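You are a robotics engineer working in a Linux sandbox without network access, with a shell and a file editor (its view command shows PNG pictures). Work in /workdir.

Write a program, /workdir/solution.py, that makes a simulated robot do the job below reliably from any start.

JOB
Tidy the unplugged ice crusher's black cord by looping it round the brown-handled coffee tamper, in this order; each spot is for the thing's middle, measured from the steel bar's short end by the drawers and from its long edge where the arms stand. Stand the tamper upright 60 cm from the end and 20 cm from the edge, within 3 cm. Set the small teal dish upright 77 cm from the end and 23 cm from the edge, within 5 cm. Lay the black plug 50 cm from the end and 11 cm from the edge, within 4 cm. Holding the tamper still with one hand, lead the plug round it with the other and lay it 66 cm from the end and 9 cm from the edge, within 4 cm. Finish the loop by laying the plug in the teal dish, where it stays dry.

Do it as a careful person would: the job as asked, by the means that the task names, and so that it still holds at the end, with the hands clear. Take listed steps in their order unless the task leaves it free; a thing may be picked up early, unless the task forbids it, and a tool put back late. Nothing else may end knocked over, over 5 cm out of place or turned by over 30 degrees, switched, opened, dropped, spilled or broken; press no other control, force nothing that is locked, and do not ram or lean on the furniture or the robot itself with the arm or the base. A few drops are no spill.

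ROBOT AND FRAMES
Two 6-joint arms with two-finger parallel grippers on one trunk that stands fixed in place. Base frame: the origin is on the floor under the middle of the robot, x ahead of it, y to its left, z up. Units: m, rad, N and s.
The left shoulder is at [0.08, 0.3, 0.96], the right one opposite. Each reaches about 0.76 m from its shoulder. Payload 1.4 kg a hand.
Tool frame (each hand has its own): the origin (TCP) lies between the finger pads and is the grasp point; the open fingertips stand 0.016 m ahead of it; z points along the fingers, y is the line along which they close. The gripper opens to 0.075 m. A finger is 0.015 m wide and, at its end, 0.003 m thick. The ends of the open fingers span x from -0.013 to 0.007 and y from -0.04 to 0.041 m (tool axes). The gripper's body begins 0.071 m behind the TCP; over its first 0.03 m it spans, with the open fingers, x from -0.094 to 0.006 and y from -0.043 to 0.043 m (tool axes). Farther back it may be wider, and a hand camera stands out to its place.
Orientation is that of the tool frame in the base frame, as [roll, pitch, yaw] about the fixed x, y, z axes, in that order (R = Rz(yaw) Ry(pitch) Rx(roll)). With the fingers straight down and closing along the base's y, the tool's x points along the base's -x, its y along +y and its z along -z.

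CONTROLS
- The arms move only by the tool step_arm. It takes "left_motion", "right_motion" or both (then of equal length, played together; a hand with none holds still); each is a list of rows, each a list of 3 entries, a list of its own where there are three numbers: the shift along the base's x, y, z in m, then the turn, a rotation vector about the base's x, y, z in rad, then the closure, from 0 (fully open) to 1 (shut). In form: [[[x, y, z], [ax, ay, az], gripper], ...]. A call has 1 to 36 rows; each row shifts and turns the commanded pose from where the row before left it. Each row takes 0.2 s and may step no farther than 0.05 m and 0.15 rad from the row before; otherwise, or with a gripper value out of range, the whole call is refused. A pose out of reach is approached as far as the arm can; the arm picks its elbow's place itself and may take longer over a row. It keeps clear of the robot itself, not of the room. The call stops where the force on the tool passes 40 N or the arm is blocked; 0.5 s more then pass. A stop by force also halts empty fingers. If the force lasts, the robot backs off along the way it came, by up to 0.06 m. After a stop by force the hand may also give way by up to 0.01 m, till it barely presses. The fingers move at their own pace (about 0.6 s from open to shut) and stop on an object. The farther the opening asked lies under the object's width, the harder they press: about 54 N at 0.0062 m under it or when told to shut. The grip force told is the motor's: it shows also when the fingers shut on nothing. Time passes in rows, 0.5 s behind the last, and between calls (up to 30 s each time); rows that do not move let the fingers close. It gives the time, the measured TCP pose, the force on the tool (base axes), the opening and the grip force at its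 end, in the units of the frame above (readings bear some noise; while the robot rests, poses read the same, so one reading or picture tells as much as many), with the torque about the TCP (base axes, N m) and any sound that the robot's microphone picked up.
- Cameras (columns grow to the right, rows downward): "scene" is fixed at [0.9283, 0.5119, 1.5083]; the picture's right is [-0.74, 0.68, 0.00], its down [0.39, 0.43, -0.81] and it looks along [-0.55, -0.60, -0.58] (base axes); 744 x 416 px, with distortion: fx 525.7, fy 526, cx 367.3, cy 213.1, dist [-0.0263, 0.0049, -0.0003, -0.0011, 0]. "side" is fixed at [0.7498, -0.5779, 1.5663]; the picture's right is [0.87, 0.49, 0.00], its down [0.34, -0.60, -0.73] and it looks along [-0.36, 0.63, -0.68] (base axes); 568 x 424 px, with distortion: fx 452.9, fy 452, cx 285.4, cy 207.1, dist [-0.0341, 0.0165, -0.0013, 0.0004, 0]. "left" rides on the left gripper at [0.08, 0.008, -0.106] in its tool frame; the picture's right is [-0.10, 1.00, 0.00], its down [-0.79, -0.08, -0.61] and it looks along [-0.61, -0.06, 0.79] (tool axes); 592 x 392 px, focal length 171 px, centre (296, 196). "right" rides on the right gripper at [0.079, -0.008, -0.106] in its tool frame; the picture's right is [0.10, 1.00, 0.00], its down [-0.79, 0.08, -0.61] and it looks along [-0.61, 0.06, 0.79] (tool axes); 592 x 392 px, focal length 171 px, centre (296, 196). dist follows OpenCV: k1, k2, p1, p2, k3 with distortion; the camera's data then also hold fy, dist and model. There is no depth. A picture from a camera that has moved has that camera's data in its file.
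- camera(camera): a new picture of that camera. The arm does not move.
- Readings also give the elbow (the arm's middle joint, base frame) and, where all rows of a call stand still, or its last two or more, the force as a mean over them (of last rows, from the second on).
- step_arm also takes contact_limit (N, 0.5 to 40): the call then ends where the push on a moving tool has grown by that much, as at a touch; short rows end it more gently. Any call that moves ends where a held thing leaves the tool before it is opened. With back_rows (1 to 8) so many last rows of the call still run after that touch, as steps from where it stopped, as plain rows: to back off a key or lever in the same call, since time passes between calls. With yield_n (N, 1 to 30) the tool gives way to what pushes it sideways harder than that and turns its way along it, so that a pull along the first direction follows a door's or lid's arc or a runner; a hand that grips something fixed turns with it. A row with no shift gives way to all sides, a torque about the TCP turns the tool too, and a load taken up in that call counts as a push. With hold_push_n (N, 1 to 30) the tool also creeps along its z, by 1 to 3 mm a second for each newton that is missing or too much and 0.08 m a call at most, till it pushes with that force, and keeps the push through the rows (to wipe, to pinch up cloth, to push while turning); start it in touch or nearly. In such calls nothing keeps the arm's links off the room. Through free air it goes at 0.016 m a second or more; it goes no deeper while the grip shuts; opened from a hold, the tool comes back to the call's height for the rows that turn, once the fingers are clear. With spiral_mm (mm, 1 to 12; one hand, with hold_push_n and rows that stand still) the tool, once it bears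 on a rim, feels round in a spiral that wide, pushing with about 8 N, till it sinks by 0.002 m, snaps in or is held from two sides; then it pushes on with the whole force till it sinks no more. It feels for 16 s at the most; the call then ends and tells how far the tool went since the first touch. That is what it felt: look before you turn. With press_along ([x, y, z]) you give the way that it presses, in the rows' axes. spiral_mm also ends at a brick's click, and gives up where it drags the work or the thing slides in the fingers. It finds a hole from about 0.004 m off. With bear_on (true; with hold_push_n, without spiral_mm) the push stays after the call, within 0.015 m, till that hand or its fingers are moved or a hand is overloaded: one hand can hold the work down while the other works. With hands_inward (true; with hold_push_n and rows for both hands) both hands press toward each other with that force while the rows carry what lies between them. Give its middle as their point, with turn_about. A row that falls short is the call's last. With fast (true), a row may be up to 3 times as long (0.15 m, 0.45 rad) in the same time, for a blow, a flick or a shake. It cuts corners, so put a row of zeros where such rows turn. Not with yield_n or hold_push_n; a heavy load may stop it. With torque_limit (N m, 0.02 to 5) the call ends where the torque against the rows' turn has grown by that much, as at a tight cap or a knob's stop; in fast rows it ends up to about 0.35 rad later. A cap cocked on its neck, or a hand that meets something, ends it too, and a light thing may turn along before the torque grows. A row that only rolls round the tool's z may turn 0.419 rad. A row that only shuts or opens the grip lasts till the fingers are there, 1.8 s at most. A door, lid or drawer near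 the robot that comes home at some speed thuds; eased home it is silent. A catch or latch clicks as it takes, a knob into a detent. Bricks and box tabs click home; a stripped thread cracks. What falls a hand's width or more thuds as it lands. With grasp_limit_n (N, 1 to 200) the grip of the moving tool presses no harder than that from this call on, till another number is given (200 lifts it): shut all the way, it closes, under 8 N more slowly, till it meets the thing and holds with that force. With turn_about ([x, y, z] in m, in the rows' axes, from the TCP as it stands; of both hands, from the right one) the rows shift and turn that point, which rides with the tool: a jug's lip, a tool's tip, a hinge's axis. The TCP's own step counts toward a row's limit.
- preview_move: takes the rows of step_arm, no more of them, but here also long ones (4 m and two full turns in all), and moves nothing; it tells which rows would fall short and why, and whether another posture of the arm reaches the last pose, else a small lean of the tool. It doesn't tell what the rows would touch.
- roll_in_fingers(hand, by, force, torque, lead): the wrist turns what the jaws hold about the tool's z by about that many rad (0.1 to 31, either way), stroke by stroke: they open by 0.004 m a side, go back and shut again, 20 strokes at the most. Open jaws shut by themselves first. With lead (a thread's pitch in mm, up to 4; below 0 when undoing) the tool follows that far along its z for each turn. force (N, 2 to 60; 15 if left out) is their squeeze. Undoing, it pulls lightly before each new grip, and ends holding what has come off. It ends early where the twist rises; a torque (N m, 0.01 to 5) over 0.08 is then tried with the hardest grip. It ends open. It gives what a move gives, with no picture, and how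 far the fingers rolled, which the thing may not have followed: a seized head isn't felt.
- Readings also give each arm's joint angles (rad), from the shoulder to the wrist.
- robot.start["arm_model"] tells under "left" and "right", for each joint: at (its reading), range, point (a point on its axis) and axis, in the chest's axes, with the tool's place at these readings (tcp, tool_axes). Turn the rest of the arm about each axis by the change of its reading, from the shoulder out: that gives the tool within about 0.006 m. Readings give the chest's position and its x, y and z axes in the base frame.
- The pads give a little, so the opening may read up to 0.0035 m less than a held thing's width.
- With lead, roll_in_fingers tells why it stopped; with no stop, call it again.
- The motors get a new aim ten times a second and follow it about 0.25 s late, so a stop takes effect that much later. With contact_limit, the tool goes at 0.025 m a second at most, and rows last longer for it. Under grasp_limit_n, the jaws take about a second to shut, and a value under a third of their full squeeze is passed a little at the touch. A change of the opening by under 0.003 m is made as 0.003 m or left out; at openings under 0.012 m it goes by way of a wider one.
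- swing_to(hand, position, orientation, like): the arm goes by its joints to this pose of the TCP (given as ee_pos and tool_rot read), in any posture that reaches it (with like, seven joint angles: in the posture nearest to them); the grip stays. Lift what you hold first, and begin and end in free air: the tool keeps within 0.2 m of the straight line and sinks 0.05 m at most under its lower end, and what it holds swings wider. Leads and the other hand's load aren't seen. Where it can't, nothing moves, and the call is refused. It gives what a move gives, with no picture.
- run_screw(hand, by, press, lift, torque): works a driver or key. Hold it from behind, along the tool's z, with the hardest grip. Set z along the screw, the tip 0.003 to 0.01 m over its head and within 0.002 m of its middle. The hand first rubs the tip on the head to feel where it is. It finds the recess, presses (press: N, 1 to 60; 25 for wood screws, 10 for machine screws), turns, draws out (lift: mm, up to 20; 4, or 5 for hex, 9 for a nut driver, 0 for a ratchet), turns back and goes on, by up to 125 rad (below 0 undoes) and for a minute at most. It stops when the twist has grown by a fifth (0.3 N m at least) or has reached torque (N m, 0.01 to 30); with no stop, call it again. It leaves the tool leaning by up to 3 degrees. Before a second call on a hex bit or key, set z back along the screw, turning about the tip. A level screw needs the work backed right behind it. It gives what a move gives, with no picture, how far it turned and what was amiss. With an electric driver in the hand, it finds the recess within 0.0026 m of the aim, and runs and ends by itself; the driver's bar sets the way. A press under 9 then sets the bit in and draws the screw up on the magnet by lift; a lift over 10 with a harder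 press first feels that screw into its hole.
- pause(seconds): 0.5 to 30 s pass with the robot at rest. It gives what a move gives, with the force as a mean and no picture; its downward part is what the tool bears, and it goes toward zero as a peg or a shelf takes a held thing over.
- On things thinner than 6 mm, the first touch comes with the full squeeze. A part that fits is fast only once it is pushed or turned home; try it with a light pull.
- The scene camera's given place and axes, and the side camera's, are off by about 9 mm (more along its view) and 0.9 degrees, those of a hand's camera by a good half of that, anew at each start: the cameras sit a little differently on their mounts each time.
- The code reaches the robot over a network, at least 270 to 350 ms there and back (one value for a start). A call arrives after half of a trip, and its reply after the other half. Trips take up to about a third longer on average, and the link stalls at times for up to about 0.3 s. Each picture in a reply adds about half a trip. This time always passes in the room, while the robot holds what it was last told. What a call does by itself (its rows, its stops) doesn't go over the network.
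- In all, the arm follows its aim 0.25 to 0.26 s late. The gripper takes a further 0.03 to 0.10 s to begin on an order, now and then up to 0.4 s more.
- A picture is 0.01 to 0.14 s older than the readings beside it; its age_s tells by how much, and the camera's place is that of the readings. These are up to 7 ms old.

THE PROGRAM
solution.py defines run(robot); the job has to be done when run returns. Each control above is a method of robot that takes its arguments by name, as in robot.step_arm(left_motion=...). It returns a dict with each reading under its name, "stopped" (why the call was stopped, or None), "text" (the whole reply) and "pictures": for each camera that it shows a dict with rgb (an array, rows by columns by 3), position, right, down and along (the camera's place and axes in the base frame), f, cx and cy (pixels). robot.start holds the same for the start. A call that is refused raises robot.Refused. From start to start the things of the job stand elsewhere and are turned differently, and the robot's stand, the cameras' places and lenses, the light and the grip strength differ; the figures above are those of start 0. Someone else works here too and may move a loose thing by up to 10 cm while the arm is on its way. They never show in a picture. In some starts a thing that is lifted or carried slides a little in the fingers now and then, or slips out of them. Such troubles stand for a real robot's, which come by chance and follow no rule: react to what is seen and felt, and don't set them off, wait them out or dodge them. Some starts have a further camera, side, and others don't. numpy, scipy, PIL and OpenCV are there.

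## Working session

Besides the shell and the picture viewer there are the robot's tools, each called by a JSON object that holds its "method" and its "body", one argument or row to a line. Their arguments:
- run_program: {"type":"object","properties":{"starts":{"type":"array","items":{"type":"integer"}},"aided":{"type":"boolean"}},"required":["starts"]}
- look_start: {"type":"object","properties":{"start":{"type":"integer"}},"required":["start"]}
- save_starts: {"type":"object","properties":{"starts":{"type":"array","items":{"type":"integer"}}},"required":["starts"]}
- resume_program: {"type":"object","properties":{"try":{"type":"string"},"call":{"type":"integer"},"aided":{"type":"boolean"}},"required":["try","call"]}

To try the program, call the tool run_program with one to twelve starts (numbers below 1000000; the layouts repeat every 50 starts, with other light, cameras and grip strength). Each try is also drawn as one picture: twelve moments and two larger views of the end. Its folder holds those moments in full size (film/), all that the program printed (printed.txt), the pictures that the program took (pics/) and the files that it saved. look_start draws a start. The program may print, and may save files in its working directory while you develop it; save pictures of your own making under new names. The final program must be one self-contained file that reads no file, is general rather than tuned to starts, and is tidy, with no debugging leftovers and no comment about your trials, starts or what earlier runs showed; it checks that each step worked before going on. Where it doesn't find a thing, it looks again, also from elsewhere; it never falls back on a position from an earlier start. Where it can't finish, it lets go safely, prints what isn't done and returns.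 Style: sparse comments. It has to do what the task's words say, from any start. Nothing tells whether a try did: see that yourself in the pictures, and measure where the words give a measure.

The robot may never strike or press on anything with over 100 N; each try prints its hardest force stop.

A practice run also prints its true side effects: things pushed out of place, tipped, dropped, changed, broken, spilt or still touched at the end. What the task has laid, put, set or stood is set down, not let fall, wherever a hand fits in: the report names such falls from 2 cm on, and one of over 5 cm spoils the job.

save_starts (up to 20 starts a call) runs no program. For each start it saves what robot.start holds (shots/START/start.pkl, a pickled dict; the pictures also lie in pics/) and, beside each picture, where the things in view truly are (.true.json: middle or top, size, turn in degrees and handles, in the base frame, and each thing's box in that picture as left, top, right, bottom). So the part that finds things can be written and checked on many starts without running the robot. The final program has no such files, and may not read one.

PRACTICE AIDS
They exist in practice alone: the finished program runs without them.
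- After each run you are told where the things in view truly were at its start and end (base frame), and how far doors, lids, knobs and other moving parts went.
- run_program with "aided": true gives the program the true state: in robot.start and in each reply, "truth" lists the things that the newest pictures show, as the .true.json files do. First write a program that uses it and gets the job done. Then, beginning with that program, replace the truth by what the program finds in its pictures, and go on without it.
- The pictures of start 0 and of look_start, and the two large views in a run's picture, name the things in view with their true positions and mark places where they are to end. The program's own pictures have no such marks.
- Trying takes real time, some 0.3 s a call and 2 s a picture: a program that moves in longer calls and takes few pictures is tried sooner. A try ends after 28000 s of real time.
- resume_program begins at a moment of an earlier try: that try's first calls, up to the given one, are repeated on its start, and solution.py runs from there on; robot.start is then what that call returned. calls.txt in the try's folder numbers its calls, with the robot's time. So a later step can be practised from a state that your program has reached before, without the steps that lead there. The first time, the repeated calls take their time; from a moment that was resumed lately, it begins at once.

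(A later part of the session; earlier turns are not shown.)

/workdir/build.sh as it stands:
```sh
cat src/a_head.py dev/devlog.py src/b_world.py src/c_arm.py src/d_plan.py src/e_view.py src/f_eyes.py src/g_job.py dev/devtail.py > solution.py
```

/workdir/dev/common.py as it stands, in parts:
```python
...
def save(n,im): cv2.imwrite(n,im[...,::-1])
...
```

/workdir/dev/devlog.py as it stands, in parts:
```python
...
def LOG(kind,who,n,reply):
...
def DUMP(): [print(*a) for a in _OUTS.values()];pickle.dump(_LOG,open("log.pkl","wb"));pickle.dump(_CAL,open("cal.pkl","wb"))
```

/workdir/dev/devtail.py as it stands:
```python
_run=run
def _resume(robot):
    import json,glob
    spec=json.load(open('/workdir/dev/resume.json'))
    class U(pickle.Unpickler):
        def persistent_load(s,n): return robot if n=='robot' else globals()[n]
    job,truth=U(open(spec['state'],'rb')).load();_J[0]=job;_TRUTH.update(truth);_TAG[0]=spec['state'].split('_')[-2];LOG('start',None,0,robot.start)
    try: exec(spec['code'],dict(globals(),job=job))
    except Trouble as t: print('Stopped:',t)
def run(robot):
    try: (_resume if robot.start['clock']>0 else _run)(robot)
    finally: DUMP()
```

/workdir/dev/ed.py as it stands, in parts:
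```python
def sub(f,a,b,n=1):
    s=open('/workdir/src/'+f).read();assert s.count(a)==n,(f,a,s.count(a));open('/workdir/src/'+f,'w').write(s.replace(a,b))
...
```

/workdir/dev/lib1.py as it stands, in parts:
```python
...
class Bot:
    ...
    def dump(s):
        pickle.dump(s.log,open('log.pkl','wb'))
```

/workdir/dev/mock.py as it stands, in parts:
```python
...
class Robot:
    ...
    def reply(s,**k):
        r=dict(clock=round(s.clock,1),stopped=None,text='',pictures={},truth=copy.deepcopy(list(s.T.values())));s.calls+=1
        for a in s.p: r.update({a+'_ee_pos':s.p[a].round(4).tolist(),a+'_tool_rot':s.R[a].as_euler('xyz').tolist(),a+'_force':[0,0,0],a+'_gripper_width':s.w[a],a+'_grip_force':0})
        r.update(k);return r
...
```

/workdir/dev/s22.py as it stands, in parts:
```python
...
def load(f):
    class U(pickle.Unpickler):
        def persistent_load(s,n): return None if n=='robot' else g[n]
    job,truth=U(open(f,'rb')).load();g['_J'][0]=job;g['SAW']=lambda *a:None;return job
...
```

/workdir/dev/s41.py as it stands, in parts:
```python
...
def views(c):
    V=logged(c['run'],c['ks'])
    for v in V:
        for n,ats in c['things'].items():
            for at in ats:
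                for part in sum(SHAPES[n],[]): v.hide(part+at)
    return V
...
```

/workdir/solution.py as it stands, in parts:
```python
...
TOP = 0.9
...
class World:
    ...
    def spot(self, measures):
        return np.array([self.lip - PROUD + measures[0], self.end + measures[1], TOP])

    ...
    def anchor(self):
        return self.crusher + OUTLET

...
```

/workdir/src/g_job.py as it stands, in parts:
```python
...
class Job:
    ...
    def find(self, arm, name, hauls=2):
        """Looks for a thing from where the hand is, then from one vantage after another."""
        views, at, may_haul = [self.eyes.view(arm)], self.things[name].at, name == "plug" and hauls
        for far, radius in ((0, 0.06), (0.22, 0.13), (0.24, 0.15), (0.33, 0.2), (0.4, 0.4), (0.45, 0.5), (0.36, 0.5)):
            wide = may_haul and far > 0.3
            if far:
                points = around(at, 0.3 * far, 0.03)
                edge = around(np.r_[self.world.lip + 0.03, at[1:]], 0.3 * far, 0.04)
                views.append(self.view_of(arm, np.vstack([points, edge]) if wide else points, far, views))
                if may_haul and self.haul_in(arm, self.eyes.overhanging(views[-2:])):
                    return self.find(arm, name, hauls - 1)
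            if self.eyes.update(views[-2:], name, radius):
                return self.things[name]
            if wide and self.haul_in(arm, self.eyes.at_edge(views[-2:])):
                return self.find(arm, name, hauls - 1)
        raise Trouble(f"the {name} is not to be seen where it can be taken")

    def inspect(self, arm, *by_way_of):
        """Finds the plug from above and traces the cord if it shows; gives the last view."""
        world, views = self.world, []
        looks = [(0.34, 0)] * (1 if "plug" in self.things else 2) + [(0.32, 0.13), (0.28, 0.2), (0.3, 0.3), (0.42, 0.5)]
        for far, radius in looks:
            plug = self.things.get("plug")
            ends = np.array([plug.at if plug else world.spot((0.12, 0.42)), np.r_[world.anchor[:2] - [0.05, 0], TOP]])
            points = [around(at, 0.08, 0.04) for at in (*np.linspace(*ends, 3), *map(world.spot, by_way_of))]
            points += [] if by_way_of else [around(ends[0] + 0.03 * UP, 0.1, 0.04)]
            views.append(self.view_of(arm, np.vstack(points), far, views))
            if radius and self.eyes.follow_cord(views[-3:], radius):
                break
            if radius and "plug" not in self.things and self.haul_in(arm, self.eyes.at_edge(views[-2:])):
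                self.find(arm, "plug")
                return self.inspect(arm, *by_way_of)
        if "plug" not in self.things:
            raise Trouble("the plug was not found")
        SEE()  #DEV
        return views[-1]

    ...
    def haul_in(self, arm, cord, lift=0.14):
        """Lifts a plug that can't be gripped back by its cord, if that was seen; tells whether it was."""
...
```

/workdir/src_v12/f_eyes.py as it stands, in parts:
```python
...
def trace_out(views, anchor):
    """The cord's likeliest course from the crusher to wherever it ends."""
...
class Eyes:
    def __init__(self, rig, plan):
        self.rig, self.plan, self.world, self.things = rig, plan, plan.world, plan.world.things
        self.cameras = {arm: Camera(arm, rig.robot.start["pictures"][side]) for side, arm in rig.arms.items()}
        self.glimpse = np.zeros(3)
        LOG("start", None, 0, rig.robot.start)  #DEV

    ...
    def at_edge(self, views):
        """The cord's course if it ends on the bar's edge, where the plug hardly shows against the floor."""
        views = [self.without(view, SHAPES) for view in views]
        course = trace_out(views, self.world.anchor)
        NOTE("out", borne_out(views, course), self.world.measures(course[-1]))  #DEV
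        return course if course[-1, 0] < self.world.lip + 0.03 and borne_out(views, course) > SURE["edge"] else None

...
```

```bash
cd /workdir; python3 - <<'EOF'
from PIL import Image, ImageDraw
import numpy as np
d='runs/058_start406/pics/'
names=['084_right','087_right','090_right','093_right','095_right','098_right','121_right','126_right','129_right','149_left','153_left','158_left']
W,H=444,294
im=Image.new('RGB',(W*3,H*4))
for i,n in enumerate(names):
    a=np.asarray(Image.open(d+n+'.png').convert('RGB'))/255.
    a=Image.fromarray((a**0.7*255).astype('uint8')).resize((W,H))
    ImageDraw.Draw(a).text((4,4),n,fill=(255,255,0))
    im.paste(a,(W*(i%3),H*(i//3)))
im.save('view/m.png')
EOF
cat src/e_view.py; cat runs/058_start406/pics/121_right.json
```

```text
# ---------------------------------------------------------------- pictures

# One open finger in tool axes: its straight edges, and the corners of its bulk and of the gripper's body.
FINGER_EDGES = np.array([[(6, 37.5, 14), (12, 37.5, -40)], [(-9.5, 37.5, 8), (-39.5, 37.5, -35)],
                         [(6, 41, 14), (9, 43.4, -15)], [(9, 43.4, -15), (12, 50.3, -40)]]) / 1000
FINGER = np.array([(7, 37, 17), (-9, 37, 17), (7, 42, 17), (15, 37, -58), (-58, 37, -58), (15, 58, -58)]) / 1000
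BODY = np.array([(x, y * side, z) for x, y, z in ((15, 58, -55), (30, 35, -105), (-58, 40, -62)) for side in (1, -1)]) / 1000
MIRROR = np.array([1, -1, 1])


def doubled(normals):
    x, y = np.moveaxis(unit(normals), -1, 0)
    return np.stack([x * x - y * y, 2 * x * y], -1)


def edge_field(image):
    """Edges by their doubled angle and by their way uphill, each as strong as the strongest near it."""
    dx, dy = cv2.Sobel(image, -1, 1, 0) / 8, cv2.Sobel(image, -1, 0, 1) / 8
    xx, yy, xy = (dx * dx).mean(2), (dy * dy).mean(2), (dx * dy).mean(2)
    scale = (cv2.dilate(xx + yy, np.ones((5, 5))) + 0.022 ** 2)[..., None]
    uphill = np.dstack([dx.mean(2), dy.mean(2)])
    return np.dstack([xx - yy, 2 * xy, uphill * np.linalg.norm(uphill, axis=2, keepdims=True)]) / scale


class View:
    def __init__(self, picture):
        self.origin, self.f = np.array(picture["position"], float), picture["f"]
        self.axes = np.array([picture[key] for key in ("right", "down", "along")], float)
        self.centre = np.array([picture["cx"], picture["cy"]], float)
        self.rgb = picture["rgb"]
        self.shade = np.log(cv2.GaussianBlur(self.rgb.astype(np.float32), (0, 0), 0.8) + 20)
        self.clear = np.ones(self.rgb.shape[:2], np.float32)
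        self.edges = edge_field(self.shade - 0.9 * cv2.GaussianBlur(self.shade, (0, 0), 3))

    def blurred(self, pixels):
        return cv2.GaussianBlur(self.edges * self.clear[..., None], (0, 0), pixels)

    def scale(self, at):
        """Pixels to the metre at a place."""
        return self.f / max((at - self.origin) @ self.axes[2], 0.05)

    def project(self, points):
        local = (points - self.origin) @ self.axes.T
        return np.where(local[..., 2:] > 0.02, self.centre + self.f * local[..., :2] / np.maximum(local[..., 2:], 0.02), -1e4)

    def rays(self, pixels):
        return unit((pixels - self.centre) / self.f @ self.axes[:2] + self.axes[2])

    @staticmethod
    def sample(image, pixels):
        flat = pixels.reshape(-1, 2).astype(np.float32)
        rows = np.resize(flat, (len(flat) // 1024 + 1, 1024, 2))
        values = cv2.remap(image, rows, None, cv2.INTER_LINEAR).reshape((-1,) + image.shape[2:])
        return values[:len(flat)].reshape(pixels.shape[:-1] + image.shape[2:])

    def straightness(self, points, edges):
        """How well rows of points along straight lines lie on edges of the picture, and how clear each point is."""
        pixels = self.project(points)
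        along = doubled(np.gradient(pixels, axis=-2))
        return -(self.sample(edges, pixels)[..., :2] * along).sum(-1), self.sample(self.clear, pixels)

    def hide(self, corners):
        pixels = self.project(corners)
        hull = cv2.convexHull(np.round(pixels).astype(np.int32))
        if pixels.min() > -1e4:
            cv2.fillConvexPoly(self.clear, hull, 0)
            cv2.polylines(self.clear, [hull], True, 0, 3)

    def squaring(self, spread):
        """The turn of the camera that sets the room's straight lines along the base's axes, and how many agree."""
        grey = 255 * ((cv2.cvtColor(self.rgb, cv2.COLOR_RGB2GRAY) + 4.0) / 259) ** 0.6
        ends = cv2.createLineSegmentDetector().detect(grey.astype(np.uint8))[0].reshape(-1, 2, 2)
        lengths = np.linalg.norm(ends[:, 0] - ends[:, 1], axis=1)
        keep = (lengths > 10) & (self.sample(self.clear, ends).mean(1) > 0.7)
        (first, last), lengths = self.rays(ends[keep].transpose(1, 0, 2)), lengths[keep]
        normals = unit(np.cross(first, last))
        slack = np.maximum(0.35 / lengths, 0.004)[:, None] * np.sqrt(np.maximum(1 - unit(first + last) ** 2, 0.02)) + 0.002

        def support(turns, blur):
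            misses = (np.einsum("gij,nj->gni", turn(turns), normals) ** 2 / (slack ** 2 + blur ** 2)).min(-1)
            return np.exp(-misses / 2) @ np.minimum(lengths, 80) - 8 * (turns ** 2).sum(1) / spread ** 2

        turns = spread * grid(*[np.linspace(-2.5, 2.5, 11)] * 3)
        turns = turns[np.argsort(-support(turns, 0.3 * spread))[:5]]
        for guess in turns:
            for blur in np.geomspace(0.3 * spread, 0.001, 10):
                turned, variance = normals @ turn(guess).T, slack ** 2 + blur ** 2
                pick = np.arange(len(turned)), (turned ** 2 / variance).argmin(1)
                slopes = np.cross(turned, np.eye(3)[pick[1]])
                weighted = slopes.T / variance[pick] / (1 + turned[pick] ** 2 / variance[pick] / 2) ** 2
                guess -= np.linalg.solve(weighted @ slopes + np.eye(3) / spread ** 2,
                                         weighted @ turned[pick] + guess / spread ** 2)
        agree = support(turns, 0.002)
        return turns[agree.argmax()], agree.max()

    def outline(self, parts, count=72):
        """Points along the outline of convex parts, their outward normals, and its length, all in pixels."""
        pixels = self.project(np.concatenate(parts))
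        low, scale = pixels.min(0), 140 / max(np.ptp(pixels, axis=0).max(), 1)
        mask = np.zeros((146, 146), np.uint8)
        for part in np.split((((pixels - low) * scale + 3) * 16).astype(np.int32), np.cumsum([len(p) for p in parts[:-1]])):
            cv2.fillConvexPoly(mask, cv2.convexHull(part), 1, 8, 4)
        rim = max(cv2.findContours(mask, cv2.RETR_EXTERNAL, cv2.CHAIN_APPROX_NONE)[0], key=len)[:, 0]
        index = np.arange(count) * len(rim) // count + np.arange(-2, 3)[:, None]
        near = (rim[index % len(rim)] - 3) / scale + low
        along = near[3] + near[4] - near[0] - near[1]
        return near[1:4].mean(0), unit(along[:, ::-1] * [-1, 1]), np.linalg.norm(along, axis=1).mean() * len(rim) / 6


class Camera:
    """A hand's camera. Its pictures show how it sits on the hand, and the bias of the arm's joints."""

    def __init__(self, arm, picture):
        self.arm, self.shift, self.fingers = arm, np.zeros(3), []
        self.errors, self.doubt = np.zeros(9), np.diag(np.radians([0.4, 0.2, 0.2, 3, 1.5, 2.6, 0.4, 0.4, 0.4]) ** 2)
        self.blank = self.in_tool(picture)
        self.seat(self.blank)
        self.hide_hand(self.blank)
        self.blank.clear = cv2.erode(self.blank.clear, np.ones((25, 25)), borderValue=0)

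    def in_tool(self, picture):
        view, (p, R) = View(picture), self.arm.read
        view.origin, view.axes = (view.origin - p) @ R, view.axes @ R
        return view

    def seat(self, view):
        """Finds the camera's shift on its mount from where the open fingers show."""
        self.fingers.append(view.edges)
        sharp = np.mean(self.fingers, 0)
        soft = cv2.GaussianBlur(sharp, (0, 0), 2)
        ends = np.concatenate([FINGER_EDGES, FINGER_EDGES * MIRROR])
        points = np.linspace(ends[:, 0], ends[:, 1], 16, axis=1)
        self.shift = np.zeros(3)
        for span, edges in ((0.016, soft), (0.003, soft), (0.0012, sharp)):
            shifts = self.shift + grid(*[np.linspace(-span, span, 11)] * 3)
            self.shift = shifts[view.straightness(points - shifts[:, None, None], edges)[0].sum((1, 2)).argmax()]

    def hide_hand(self, view):
        view.origin += self.shift
        finger = FINGER + [0, (self.arm.width - OPEN) / 2, 0]
        for part in (finger, finger * MIRROR, BODY):
            view.hide(part)

    def view(self, picture):
        arm, view = self.arm, self.in_tool(picture)
        if arm.width > OPEN - 0.002 and len(self.fingers) < 6:
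            self.seat(view)
        self.hide_hand(view)
        mounted, R = view.axes, arm.pose[1]
        view.axes = mounted @ (R @ turn(self.errors[6:])).T
        slopes = np.hstack([arm.joint_axes().T, R])
        expected = slopes @ self.doubt @ slopes.T + 0.005 ** 2 * np.eye(3)
        turned, support = view.squaring(1.3 * np.sqrt(expected.diagonal().max()) + 0.005)
        gain = self.doubt @ slopes.T @ np.linalg.inv(expected + (0.01 * 500 / max(support, 1)) ** 2 * np.eye(3))
        self.errors = self.errors + gain @ turned
        self.doubt = self.doubt - gain @ slopes @ self.doubt + 0.0005 ** 2 * np.eye(9)
        arm.set_bias(self.errors[:6])
        view.turned, view.support = turned, support  #DEV
        p, R = arm.pose
        view.origin, view.axes = p + R @ view.origin, view.axes @ turn(turned).T
        return view
{"position": [0.4262, 0.0095, 1.0526], "right": [0.6075, 0.5195, 0.6009], "down": [0.1316, -0.8119, 0.5688], "along": [0.7834, -0.2664, -0.5616], "f": 171.3, "cx": 296.0, "cy": 196.0, "age_s": 0.022}
```

View /workdir/view/m.png

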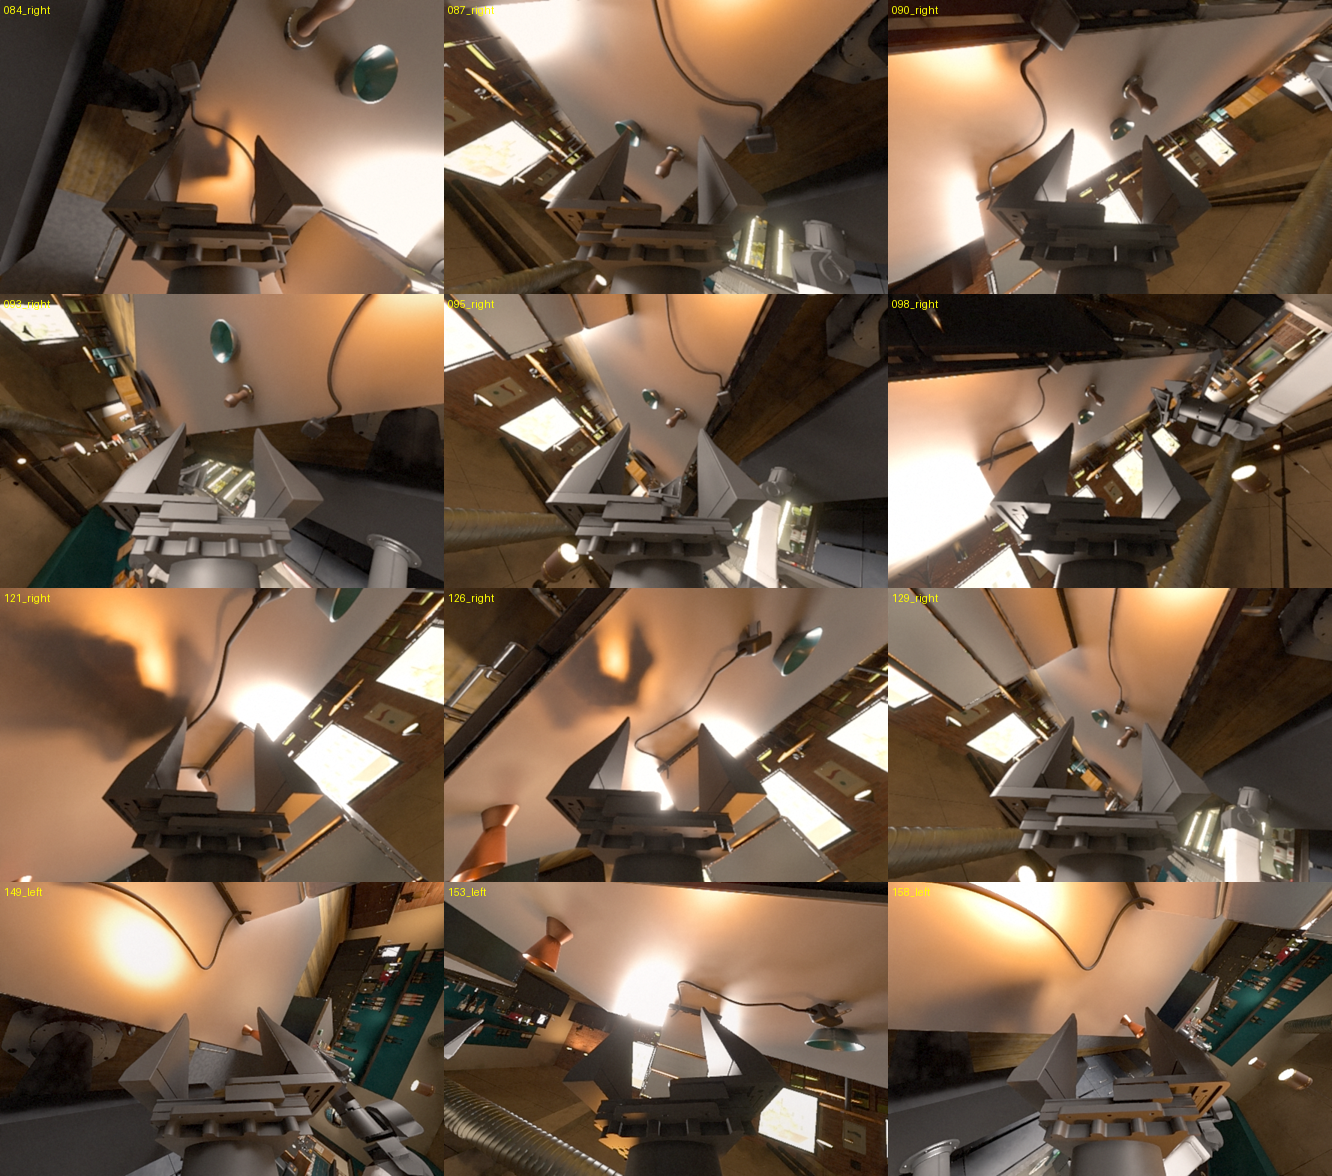

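```bash
cd /workdir; ls -la --time-style=full-iso runs/058_start40*/printed.txt | cut -c30-; cat > dev/ends.py <<'EOF'
import sys,glob
from PIL import Image, ImageDraw
import numpy as np
runs=sorted(sum([glob.glob('runs/'+a) for a in sys.argv[1:]],[]))
W,H=420,315
n=len(runs);cols=3 if n<10 else 4
im=Image.new('RGB',(W*cols,H*((n+cols-1)//cols)))
for i,r in enumerate(runs):
    a=Image.open(sorted(glob.glob(r+'/film/*.png'))[-1]).convert('RGB')
    w,h=a.size
    a=a.crop((int(.42*w),int(.25*h),int(.78*w),int(.25*h+.27*w)))
    a=np.asarray(a.resize((W,H),Image.LANCZOS))/255.
    g=np.log(.5)/np.log(np.clip(np.median(a),.05,.9))
    a=Image.fromarray((a**g*255).astype('uint8'))
    ImageDraw.Draw(a).text((4,4),r.split('_')[-1],fill=(255,255,0))
    im.paste(a,(W*(i%cols),H*(i//cols)))
im.save('view/m.png');print(w,h)
EOF
python3 dev/ends.py '058_start40[0-57-9]'
```

```text
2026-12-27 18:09:04.464891368 +0000 runs/058_start400/printed.txt
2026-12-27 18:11:26.964897378 +0000 runs/058_start401/printed.txt
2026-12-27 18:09:55.664893527 +0000 runs/058_start402/printed.txt
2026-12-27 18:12:01.420898831 +0000 runs/058_start403/printed.txt
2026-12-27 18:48:33.800991302 +0000 runs/058_start404/printed.txt
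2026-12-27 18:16:55.284911226 +0000 runs/058_start405/printed.txt
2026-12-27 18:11:00.444896260 +0000 runs/058_start406/printed.txt
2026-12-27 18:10:08.140894053 +0000 runs/058_start407/printed.txt
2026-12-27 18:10:41.180895447 +0000 runs/058_start408/printed.txt
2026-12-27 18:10:28.696894920 +0000 runs/058_start409/printed.txt
640 400
```

View /workdir/view/m.png

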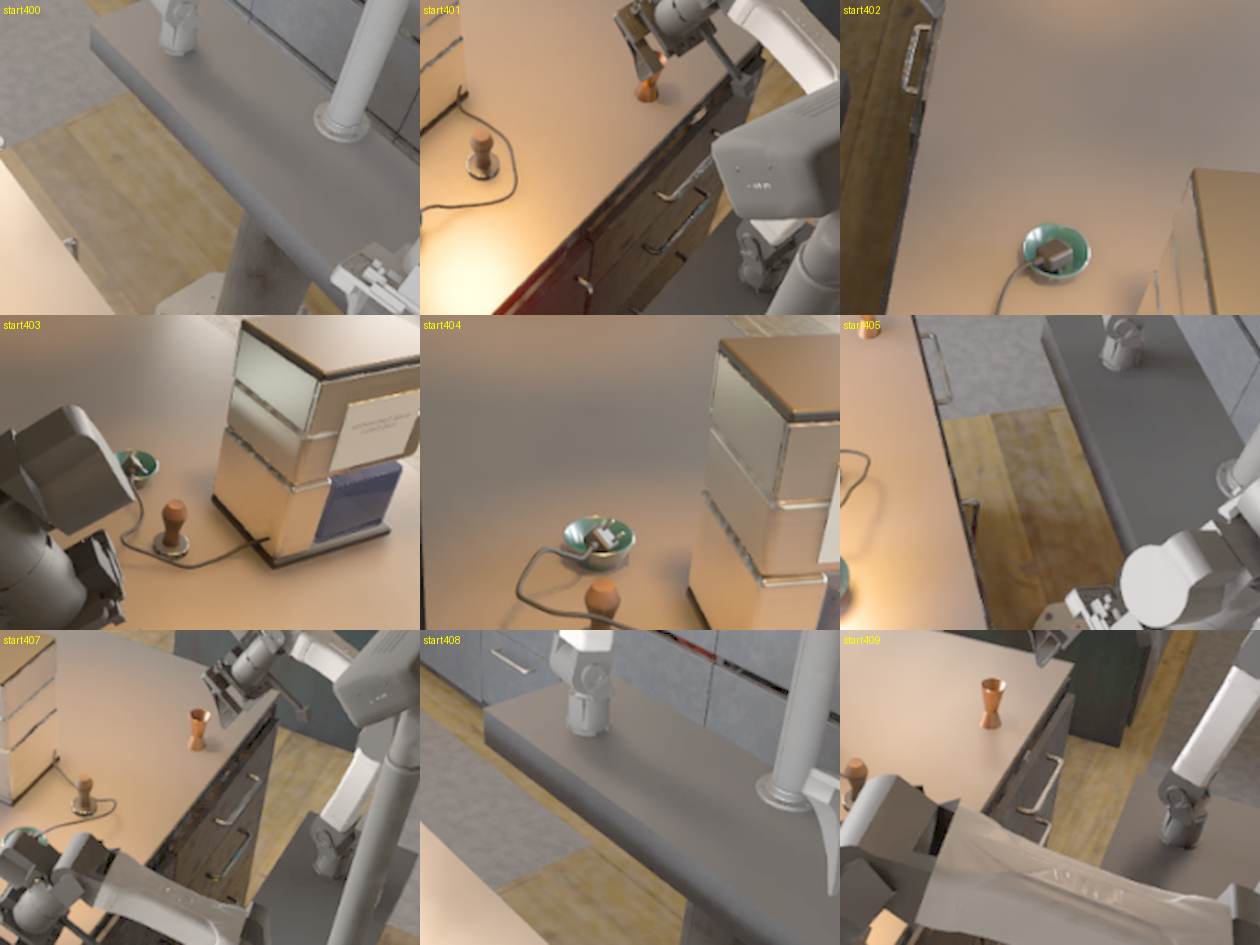

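```bash
cd /workdir; cat > dev/ends.py <<'EOF'
import sys,glob,json,re
from PIL import Image, ImageDraw
import numpy as np, cv2
runs=sorted(sum([glob.glob('runs/'+a) for a in sys.argv[1:]],[]))
S=220;K=3
n=len(runs);cols=2
im=Image.new('RGB',(S*K*cols,S*((n+cols-1)//cols)))
BAR={0:(.83,.45),1:(.68,.4),2:(.68,.4),3:(.78,.5),4:(.78,.4),5:(.78,.45),6:(.73,.45),7:(.73,.4),8:(.78,.5),9:(.73,.45)}
for i,r in enumerate(runs):
    ps=sorted(p for p in glob.glob(r+'/pics/*.png') if re.search(r'_(left|right)\.png',p))[-K:]
    js=[json.load(open(p[:-4]+'.json')) for p in ps]
    L=int(r.split('start')[-1])%50
    bar=json.load(open('dev/bars.json')).get(str(L))
    at=np.array([bar[0]-.375+.21,bar[1]-1.143+.64,.93])
    for k,(p,j) in enumerate(zip(ps,js)):
        a=np.asarray(Image.open(p).convert('RGB'))
        o=np.array(j['position']);A=np.array([j['right'],j['down'],j['along']])
        z=at-o;d=np.linalg.norm(z);z/=d;x=np.cross(z,[1,0,0]);x/=np.linalg.norm(x);y=np.cross(z,x)
        g=np.linspace(-.2,.2,S)/d
        rays=(z+g[None,:,None]*x+g[:,None,None]*y)@A.T
        m=(rays[...,:2]/np.maximum(rays[...,2:],.02)*j['f']+[j['cx'],j['cy']]).astype('float32')
        b=cv2.remap(a,m,None,cv2.INTER_CUBIC)/255.
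        gm=np.log(.55)/np.log(np.clip(np.median(b),.05,.9))
        b=Image.fromarray((b**gm*255).astype('uint8'))
        ImageDraw.Draw(b).text((4,4),r.split('_')[-1],fill=(0,0,255))
        im.paste(b,(S*(K*(i%cols)+k),S*(i//cols)))
im.save('view/m.png')
EOF
python3 - <<'EOF'
import glob,json
bars={}
for f in glob.glob('/workdir/shots/*/pics/*.true.json'):
    L=int(f.split('/')[3])%50
    if L in bars: continue
    t=json.load(open(f))
    items=t if isinstance(t,list) else t.get('things',t)
    if isinstance(items,dict): items=[dict(v,name=k) for k,v in items.items()]
    for x in items:
        if x.get('name')=='steel bar top': bars[L]=x['top'][:2]
print(len(bars)); json.dump(bars,open('/workdir/dev/bars.json','w'))
EOF
python3 dev/ends.py '058_start40[0-57-9]'
```

```text
50
```

View /workdir/view/m.png

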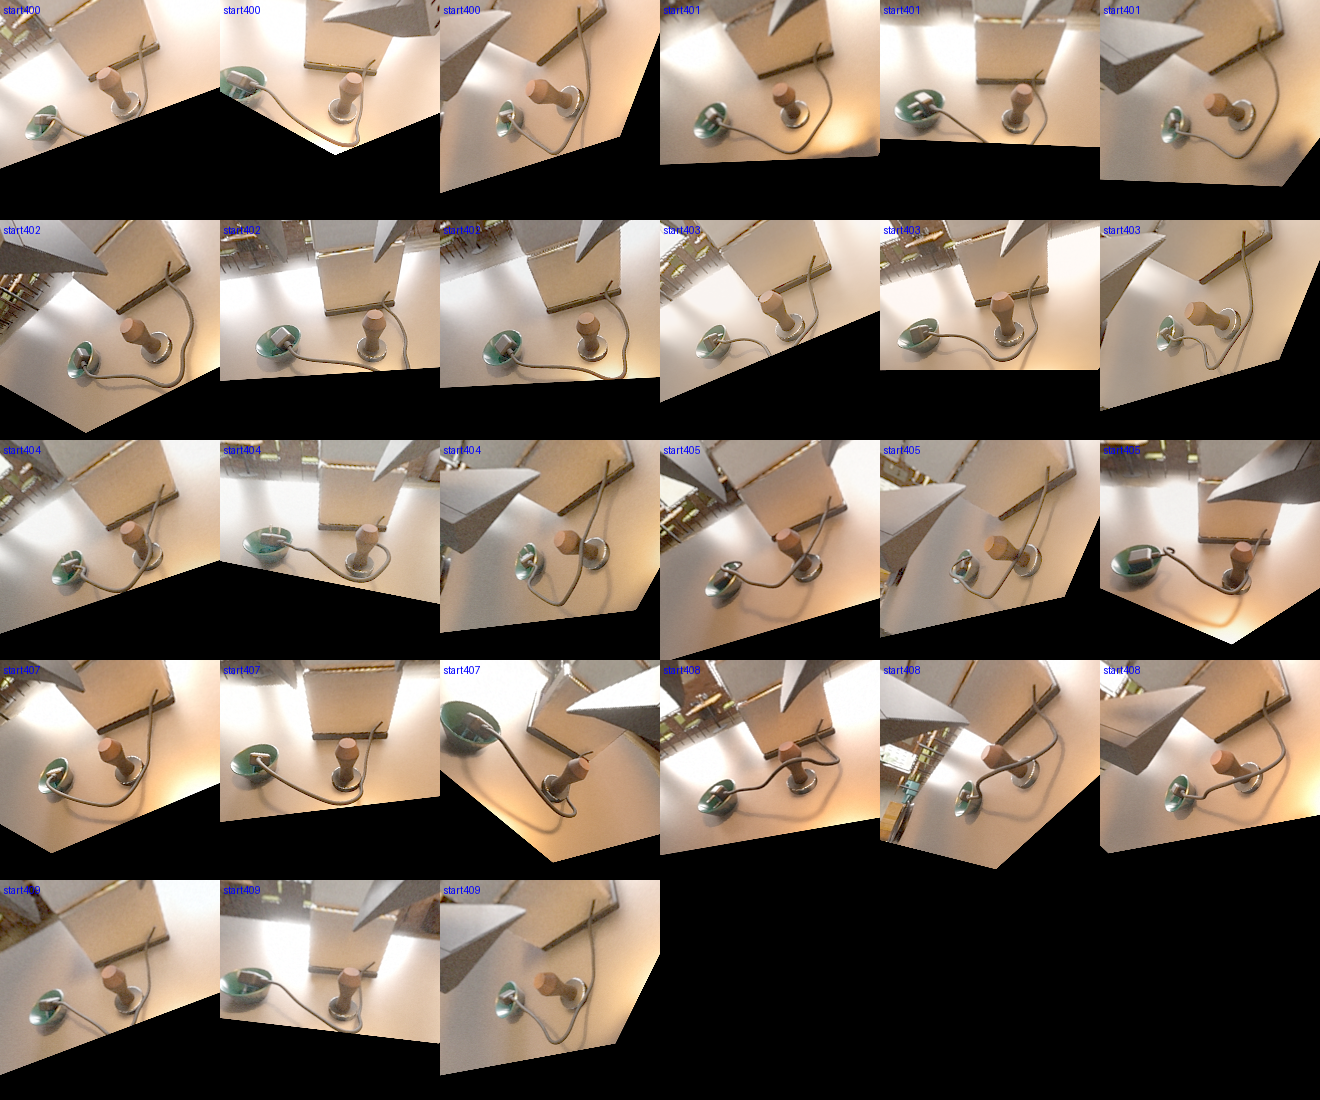

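```bash
cd /workdir; cp -r src src_v13; cp solution.py final_v13.py; cat > /tmp/e.py <<'EOF'
import sys; sys.path.insert(0,'dev')
from ed import sub, cut
f='f_eyes.py'
sub(f,"        self.glimpse = np.zeros(3)\n","        self.glimpse, self.cord_end = np.zeros(3), None\n")
sub(f,'''        """The cord's course if it ends on the bar's edge, where the plug hardly shows against the floor."""''',
'''        """Notes where the cord seems to end; gives its course if that is the bar's edge, where the plug hardly shows."""''')
sub(f,'''        course = trace_out(views, self.world.anchor)
''','''        course = trace_out(views, self.world.anchor)
        self.cord_end = np.r_[np.clip(course[-1, 0], self.world.lip + 0.03, self.world.anchor[0]), course[-1, 1], TOP]
''')
f='g_job.py'
sub(f,"(0.45, 0.5), (0.36, 0.5)):","(0.45, 0.5), (0.36, 0.5), (0.31, 0.5)):")
sub(f,'''            if wide and self.haul_in(arm, self.eyes.at_edge(views[-2:])):
                return self.find(arm, name, hauls - 1)
''','''            if wide:
                if self.haul_in(arm, self.eyes.at_edge(views[-2:])):
                    return self.find(arm, name, hauls - 1)
                at = self.things[name].at = self.eyes.cord_end
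''')
sub(f,'''        looks = [(0.34, 0)] * (1 if "plug" in self.things else 2) + [(0.32, 0.13), (0.28, 0.2), (0.3, 0.3), (0.42, 0.5)]
        for far, radius in looks:
            plug = self.things.get("plug")
            ends = np.array([plug.at if plug else world.spot((0.12, 0.42)), np.r_[world.anchor[:2] - [0.05, 0], TOP]])
''','''        looks = [(0.34, 0), (0.32, 0.13), (0.28, 0.2), (0.3, 0.3), (0.42, 0.5)]
        for far, radius in looks if "plug" in self.things else looks[:1] + looks + looks[1:4]:
            plug = self.things.get("plug")
            guess = plug.at if plug else self.eyes.cord_end if len(views) > 4 else world.spot((0.12, 0.42))
            ends = np.array([guess, np.r_[world.anchor[:2] - [0.05, 0], TOP]])
''')
EOF
python3 /tmp/e.py; sh build.sh; python3 -c "import solution"
```

```text
(no output)
```

View /workdir/runs/058_start404/film.png

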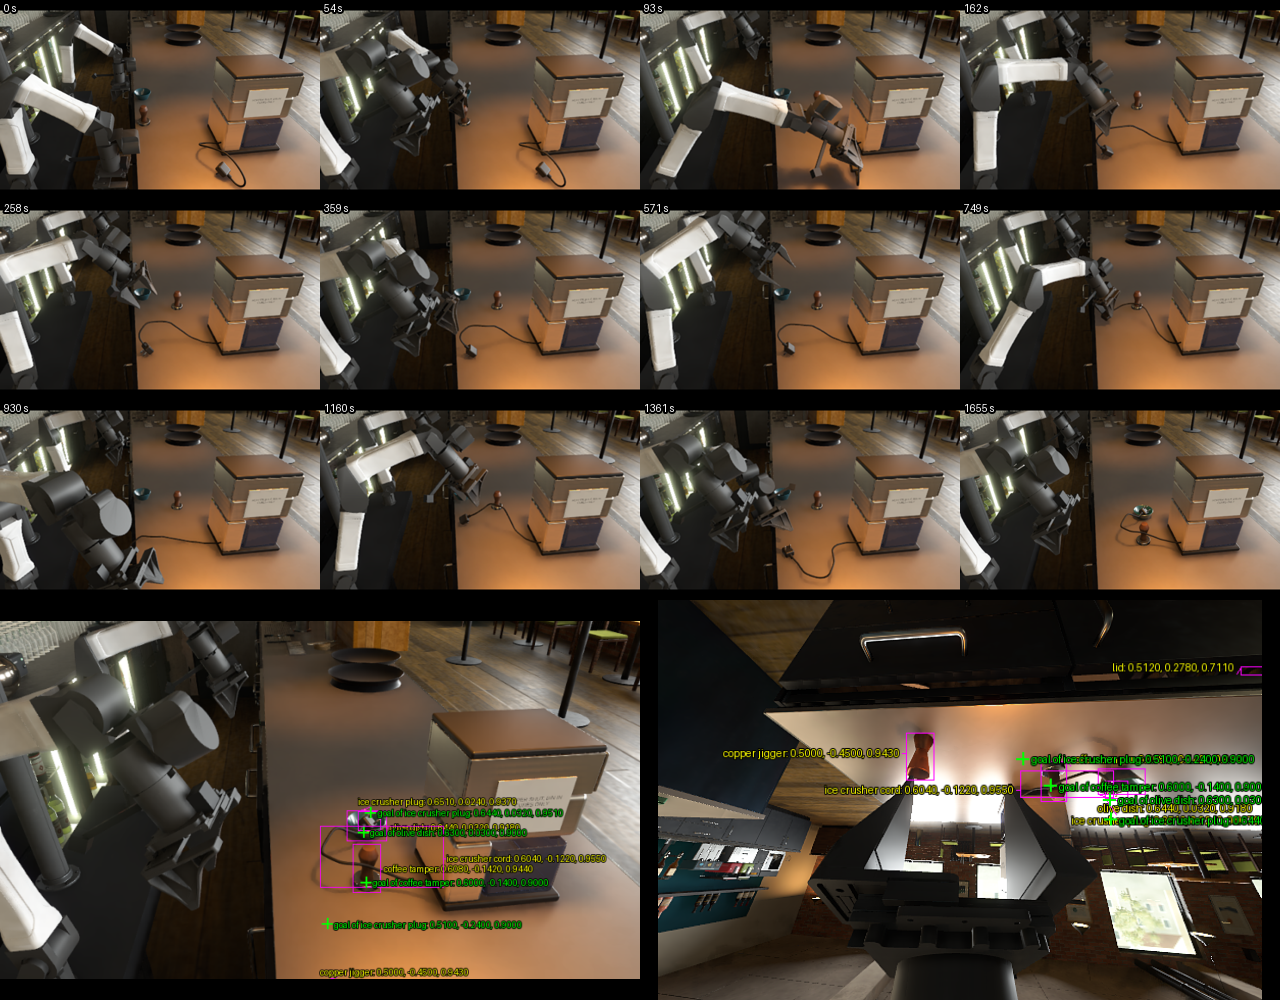

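```bash
cd /workdir; cat > dev/seq.py <<'EOF'
import sys,glob,json,re
from PIL import Image, ImageDraw
import numpy as np, cv2
r='runs/'+sys.argv[1];a0,a1,st=map(int,sys.argv[2:5]);u,v,R=map(float,sys.argv[5:8])
S=165;cols=8
ps=sorted(p for p in glob.glob(r+'/pics/*.png') if re.search(r'_(left|right)\.png',p))
calls=[l.split() for l in open(r+'/calls.txt') if 'camera' in l]
ps=ps[2:];print(len(ps),len(calls))
sel=[(p,c) for p,c in zip(ps,calls) if a0<=float(c[1])<=a1][::st]
im=Image.new('RGB',(S*cols,S*((len(sel)+cols-1)//cols)))
bar=json.load(open('dev/bars.json'))[str(int(r.split('start')[-1])%50)]
at=np.array([bar[0]-.375+u,bar[1]-1.143+v,.915])
for i,(p,c) in enumerate(sel):
    j=json.load(open(p[:-4]+'.json'));a=np.asarray(Image.open(p).convert('RGB'))
    o=np.array(j['position']);A=np.array([j['right'],j['down'],j['along']])
    g=np.linspace(R,-R,S)
    rays=(at+g[None,:,None]*[0,1,0]+g[:,None,None]*[1,0,0]-o)@A.T
    m=(rays[...,:2]/np.maximum(rays[...,2:],.005)*j['f']+[j['cx'],j['cy']]).astype('float32')
    b=cv2.remap(a,m,None,cv2.INTER_CUBIC)/255.
    b=Image.fromarray((b**.7*255).astype('uint8'))
    ImageDraw.Draw(b).text((2,2),f"{c[0]} {c[1]}s {p.split('_')[-1][0]}",fill=(0,255,0))
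    im.paste(b,(S*(i%cols),S*(i//cols)))
im.save('view/m.png')
EOF
python3 dev/seq.py 058_start404 80 800 1 .14 .62 .25
```

```text
145 145
```

View /workdir/view/m.png

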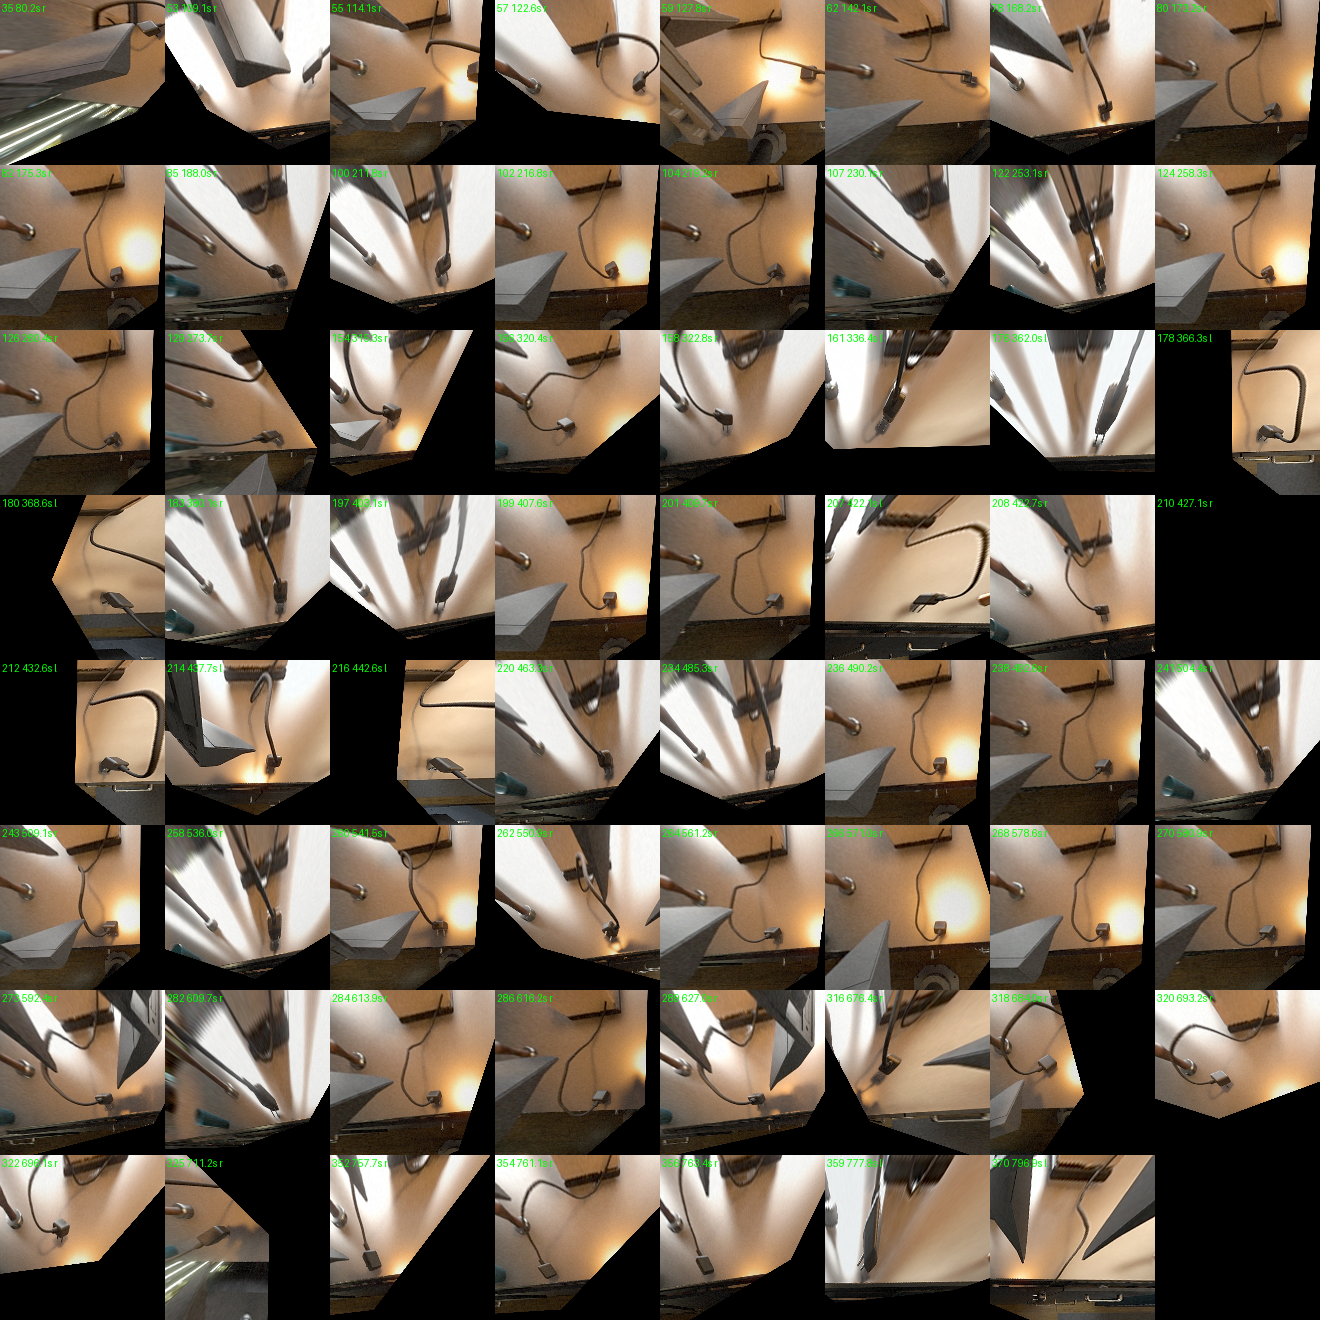

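```bash
cd /workdir; sed -n '62,125p;160,200p' runs/058_start404/calls.txt | awk '{printf "%s:%s:%s  ", $1,$2,substr($4,1,1)} END{print ""}'; cat dev/devlog.py | cut -c1-220
```

```text
62:142.1:c  63:145.9:s  64:147.6:s  65:149.1:s  66:150.8:s  67:152.1:s  68:153.9:s  69:155.8:s  70:157.6:s  71:158.8:s  72:159.8:s  73:161.3:s  74:162.3:s  75:163.9:s  76:166.0:s  77:167.8:s  78:168.2:c  79:172.7:s  80:173.2:c  81:175.0:s  82:175.3:c  83:183.9:s  84:187.7:s  85:188.0:c  86:190.8:s  87:192.5:s  88:193.9:s  89:195.8:s  90:197.0:s  91:198.9:s  92:200.7:s  93:202.2:s  94:203.2:s  95:204.8:s  96:206.1:s  97:207.7:s  98:209.8:s  99:211.5:s  100:211.8:c  101:216.4:s  102:216.8:c  103:218.9:s  104:219.2:c  105:226.0:s  106:229.7:s  107:230.1:c  108:232.6:s  109:234.2:s  110:235.6:s  111:237.4:s  112:238.7:s  113:240.5:s  114:242.3:s  115:243.4:s  116:244.5:s  117:246.0:s  118:247.4:s  119:249.0:s  120:251.0:s  121:252.8:s  122:253.1:c  123:257.9:s  124:258.3:c  125:260.1:s  160:336.1:s  161:336.4:c  162:340.1:s  163:341.8:s  164:343.2:s  165:344.9:s  166:346.1:s  167:348.0:s  168:349.8:s  169:351.6:s  170:352.6:s  171:354.3:s  172:355.8:s  173:357.5:s  174:359.5:s  175:361.7:s  176:362.0:c  177:365.9:s  178:366.3:c  179:368.2:s  180:368.6:c  181:376.7:s  182:379.8:s  183:380.1:c  184:383.7:s  185:385.2:s  186:386.7:s  187:388.3:s  188:389.6:s  189:391.6:s  190:393.0:s  191:394.0:s  192:395.7:s  193:397.1:s  194:398.8:s  195:400.8:s  196:402.7:s  197:403.1:c  198:407.3:s  199:407.6:c  200:409.4:s  
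import pickle, time
_LOG=[]; _TRUTH={}; _OUT=open('notes.txt','w'); _LAST=[None]; _CAL={}; _TAG=['']; _NOW=[()]; _J=[None]; _OUTS={}
NAMES={'tamper':'coffee tamper','dish':'olive dish','plug':'ice crusher plug','jigger':'copper jigger'}
def LOG(kind,who,n,reply):
    _N[0]+=kind!='start' and not(kind=='step' and _LAST[0] and _LAST[0]['text']==reply['text'])
    for t in reply.get('truth') or []: _TRUTH[t['name']]=t
    if kind=='pic': _LOG.append((_TAG[0],reply,_LAST[0])); _NOW[0]=[t['name'] for t in reply.get('truth') or []]
    else:
        _LAST[0]={k:v for k,v in reply.items() if k not in('pictures','arm_model')}
        if kind=='start': _LOG.append(('start',reply,_LAST[0]))
        extra=[l for l in reply['text'].split('\n') if not l.startswith(('left_','right_','clock','chest','left joints','right joints','pictures'))]
        if who: NOTE(' ',kind,who,n,'t',reply['clock'],reply[who+'_ee_pos'],'F',reply[who+'_force'],'w',reply[who+'_gripper_width'],reply[who+'_grip_force'],reply['stopped'] or '',*extra)
def NOTE(*a):
    print(*[np.round(x,3) if isinstance(x,(np.ndarray,float)) else x for x in a],file=_OUT,flush=True)
_N=[0]
class _P(pickle.Pickler):
    def persistent_id(s,o):
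        if isinstance(o,type) and globals().get(o.__name__) is o and o.__module__==__name__: return o.__name__
        if o is _J[0].rig.robot: return 'robot'
def TAG(t):
    _TAG[0]=t; NOTE('==',t,'call',_N[0])
    if t in('park','hand0','hand1','bend','S3','S4','S5'):
        for c in _J[0].eyes.cameras.values(): c.fingers=[np.mean(c.fingers,0)]*len(c.fingers)
        _P(open(f'state_{t}_{_N[0]}.pkl','wb')).dump((_J[0],_TRUTH))
def KEEP(w,arm):
    _CAL[len(_LOG)-1]=dict(origin=w.origin,axes=w.axes,clear=np.packbits(w.clear>0),turned=w.turned,support=w.support,pose=arm.pose,saw=[])
def UV(at): return (_J[0].world.measures(np.array(at))*1000).round().astype(int)
def SAW(th,old,course=None):
    k=max(_CAL);_CAL[k]['saw'].append(dict(th.__dict__,course=course,old=old and old.at));e=''
    if NAMES[th.name] in _NOW[0]: e='err '+str(((th.at-_TRUTH[NAMES[th.name]]['centre'])[:2]*1000).round())
    NOTE('saw',k,th.name,round(th.score,2),UV(th.at),'was',old and UV(old.at),'' if th.twist is None else round(np.degrees(th.twist)),e)
def SEE(sub=None):
    j=_J[0];tag=_TAG[0]
    if sub: _TAG[0]=tag+' '+sub
    j.rig.picture('scene');_TAG[0]=tag
    if sub=='down' and tag=='S5' and _TRUTH: print('arch',UV(_TRUTH['ice crusher cord']['centre']),round(2000*(_TRUTH['ice crusher cord']['centre'][2]-TOP)))
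    if sub: return
    p=j.things.get('plug');a=[tag,UV(p.at),'th',round(np.degrees(p.twist))] if p else [tag]
    if _TRUTH:
        c=_TRUTH['steel bar top']['top'];o=np.array([c[0]-.375,c[1]-1.143,TOP]);f=lambda n:((np.array(_TRUTH[NAMES[n]]['centre'])-o)*1000).round().astype(int)
        a+=['true',f('plug')]+(['tamper',f('tamper')[:2],'dish',f('dish')[:2]] if tag=='S5' else [])
    elif tag=='S5': a+=['tamper',UV(j.things['tamper'].at),'dish',UV(j.things['dish'].at)]
    NOTE(*a)
    if tag[0]=='S': _OUTS[tag]=a
    else: print(*a)
def DUMP(): [print(*a) for a in _OUTS.values()];pickle.dump(_LOG,open("log.pkl","wb"));pickle.dump(_CAL,open("cal.pkl","wb"))
```

```bash
cd /workdir; python3 - <<'EOF'
s=open('dev/devlog.py').read()
if '_Cap' not in s:
    s=s.replace("def LOG(kind,who,n,reply):\n","class _Cap(Exception): pass\n_T0=[0]\ndef LOG(kind,who,n,reply):\n    if kind=='start': _T0[0]=reply['clock']\n    if reply['clock']>_T0[0]+CAP: raise _Cap()\n")
    s=s.replace("import pickle, time\n","import pickle, time\nCAP=560\n")
    open('dev/devlog.py','w').write(s)
    t=open('dev/devtail.py').read()
    t=t.replace("    finally: DUMP()","    except _Cap: print('capped in',_TAG[0])\n    finally: DUMP()")
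    open('dev/devtail.py','w').write(t)
EOF
sh build.sh; python3 -c "import solution"
```

```text
(no output)
```

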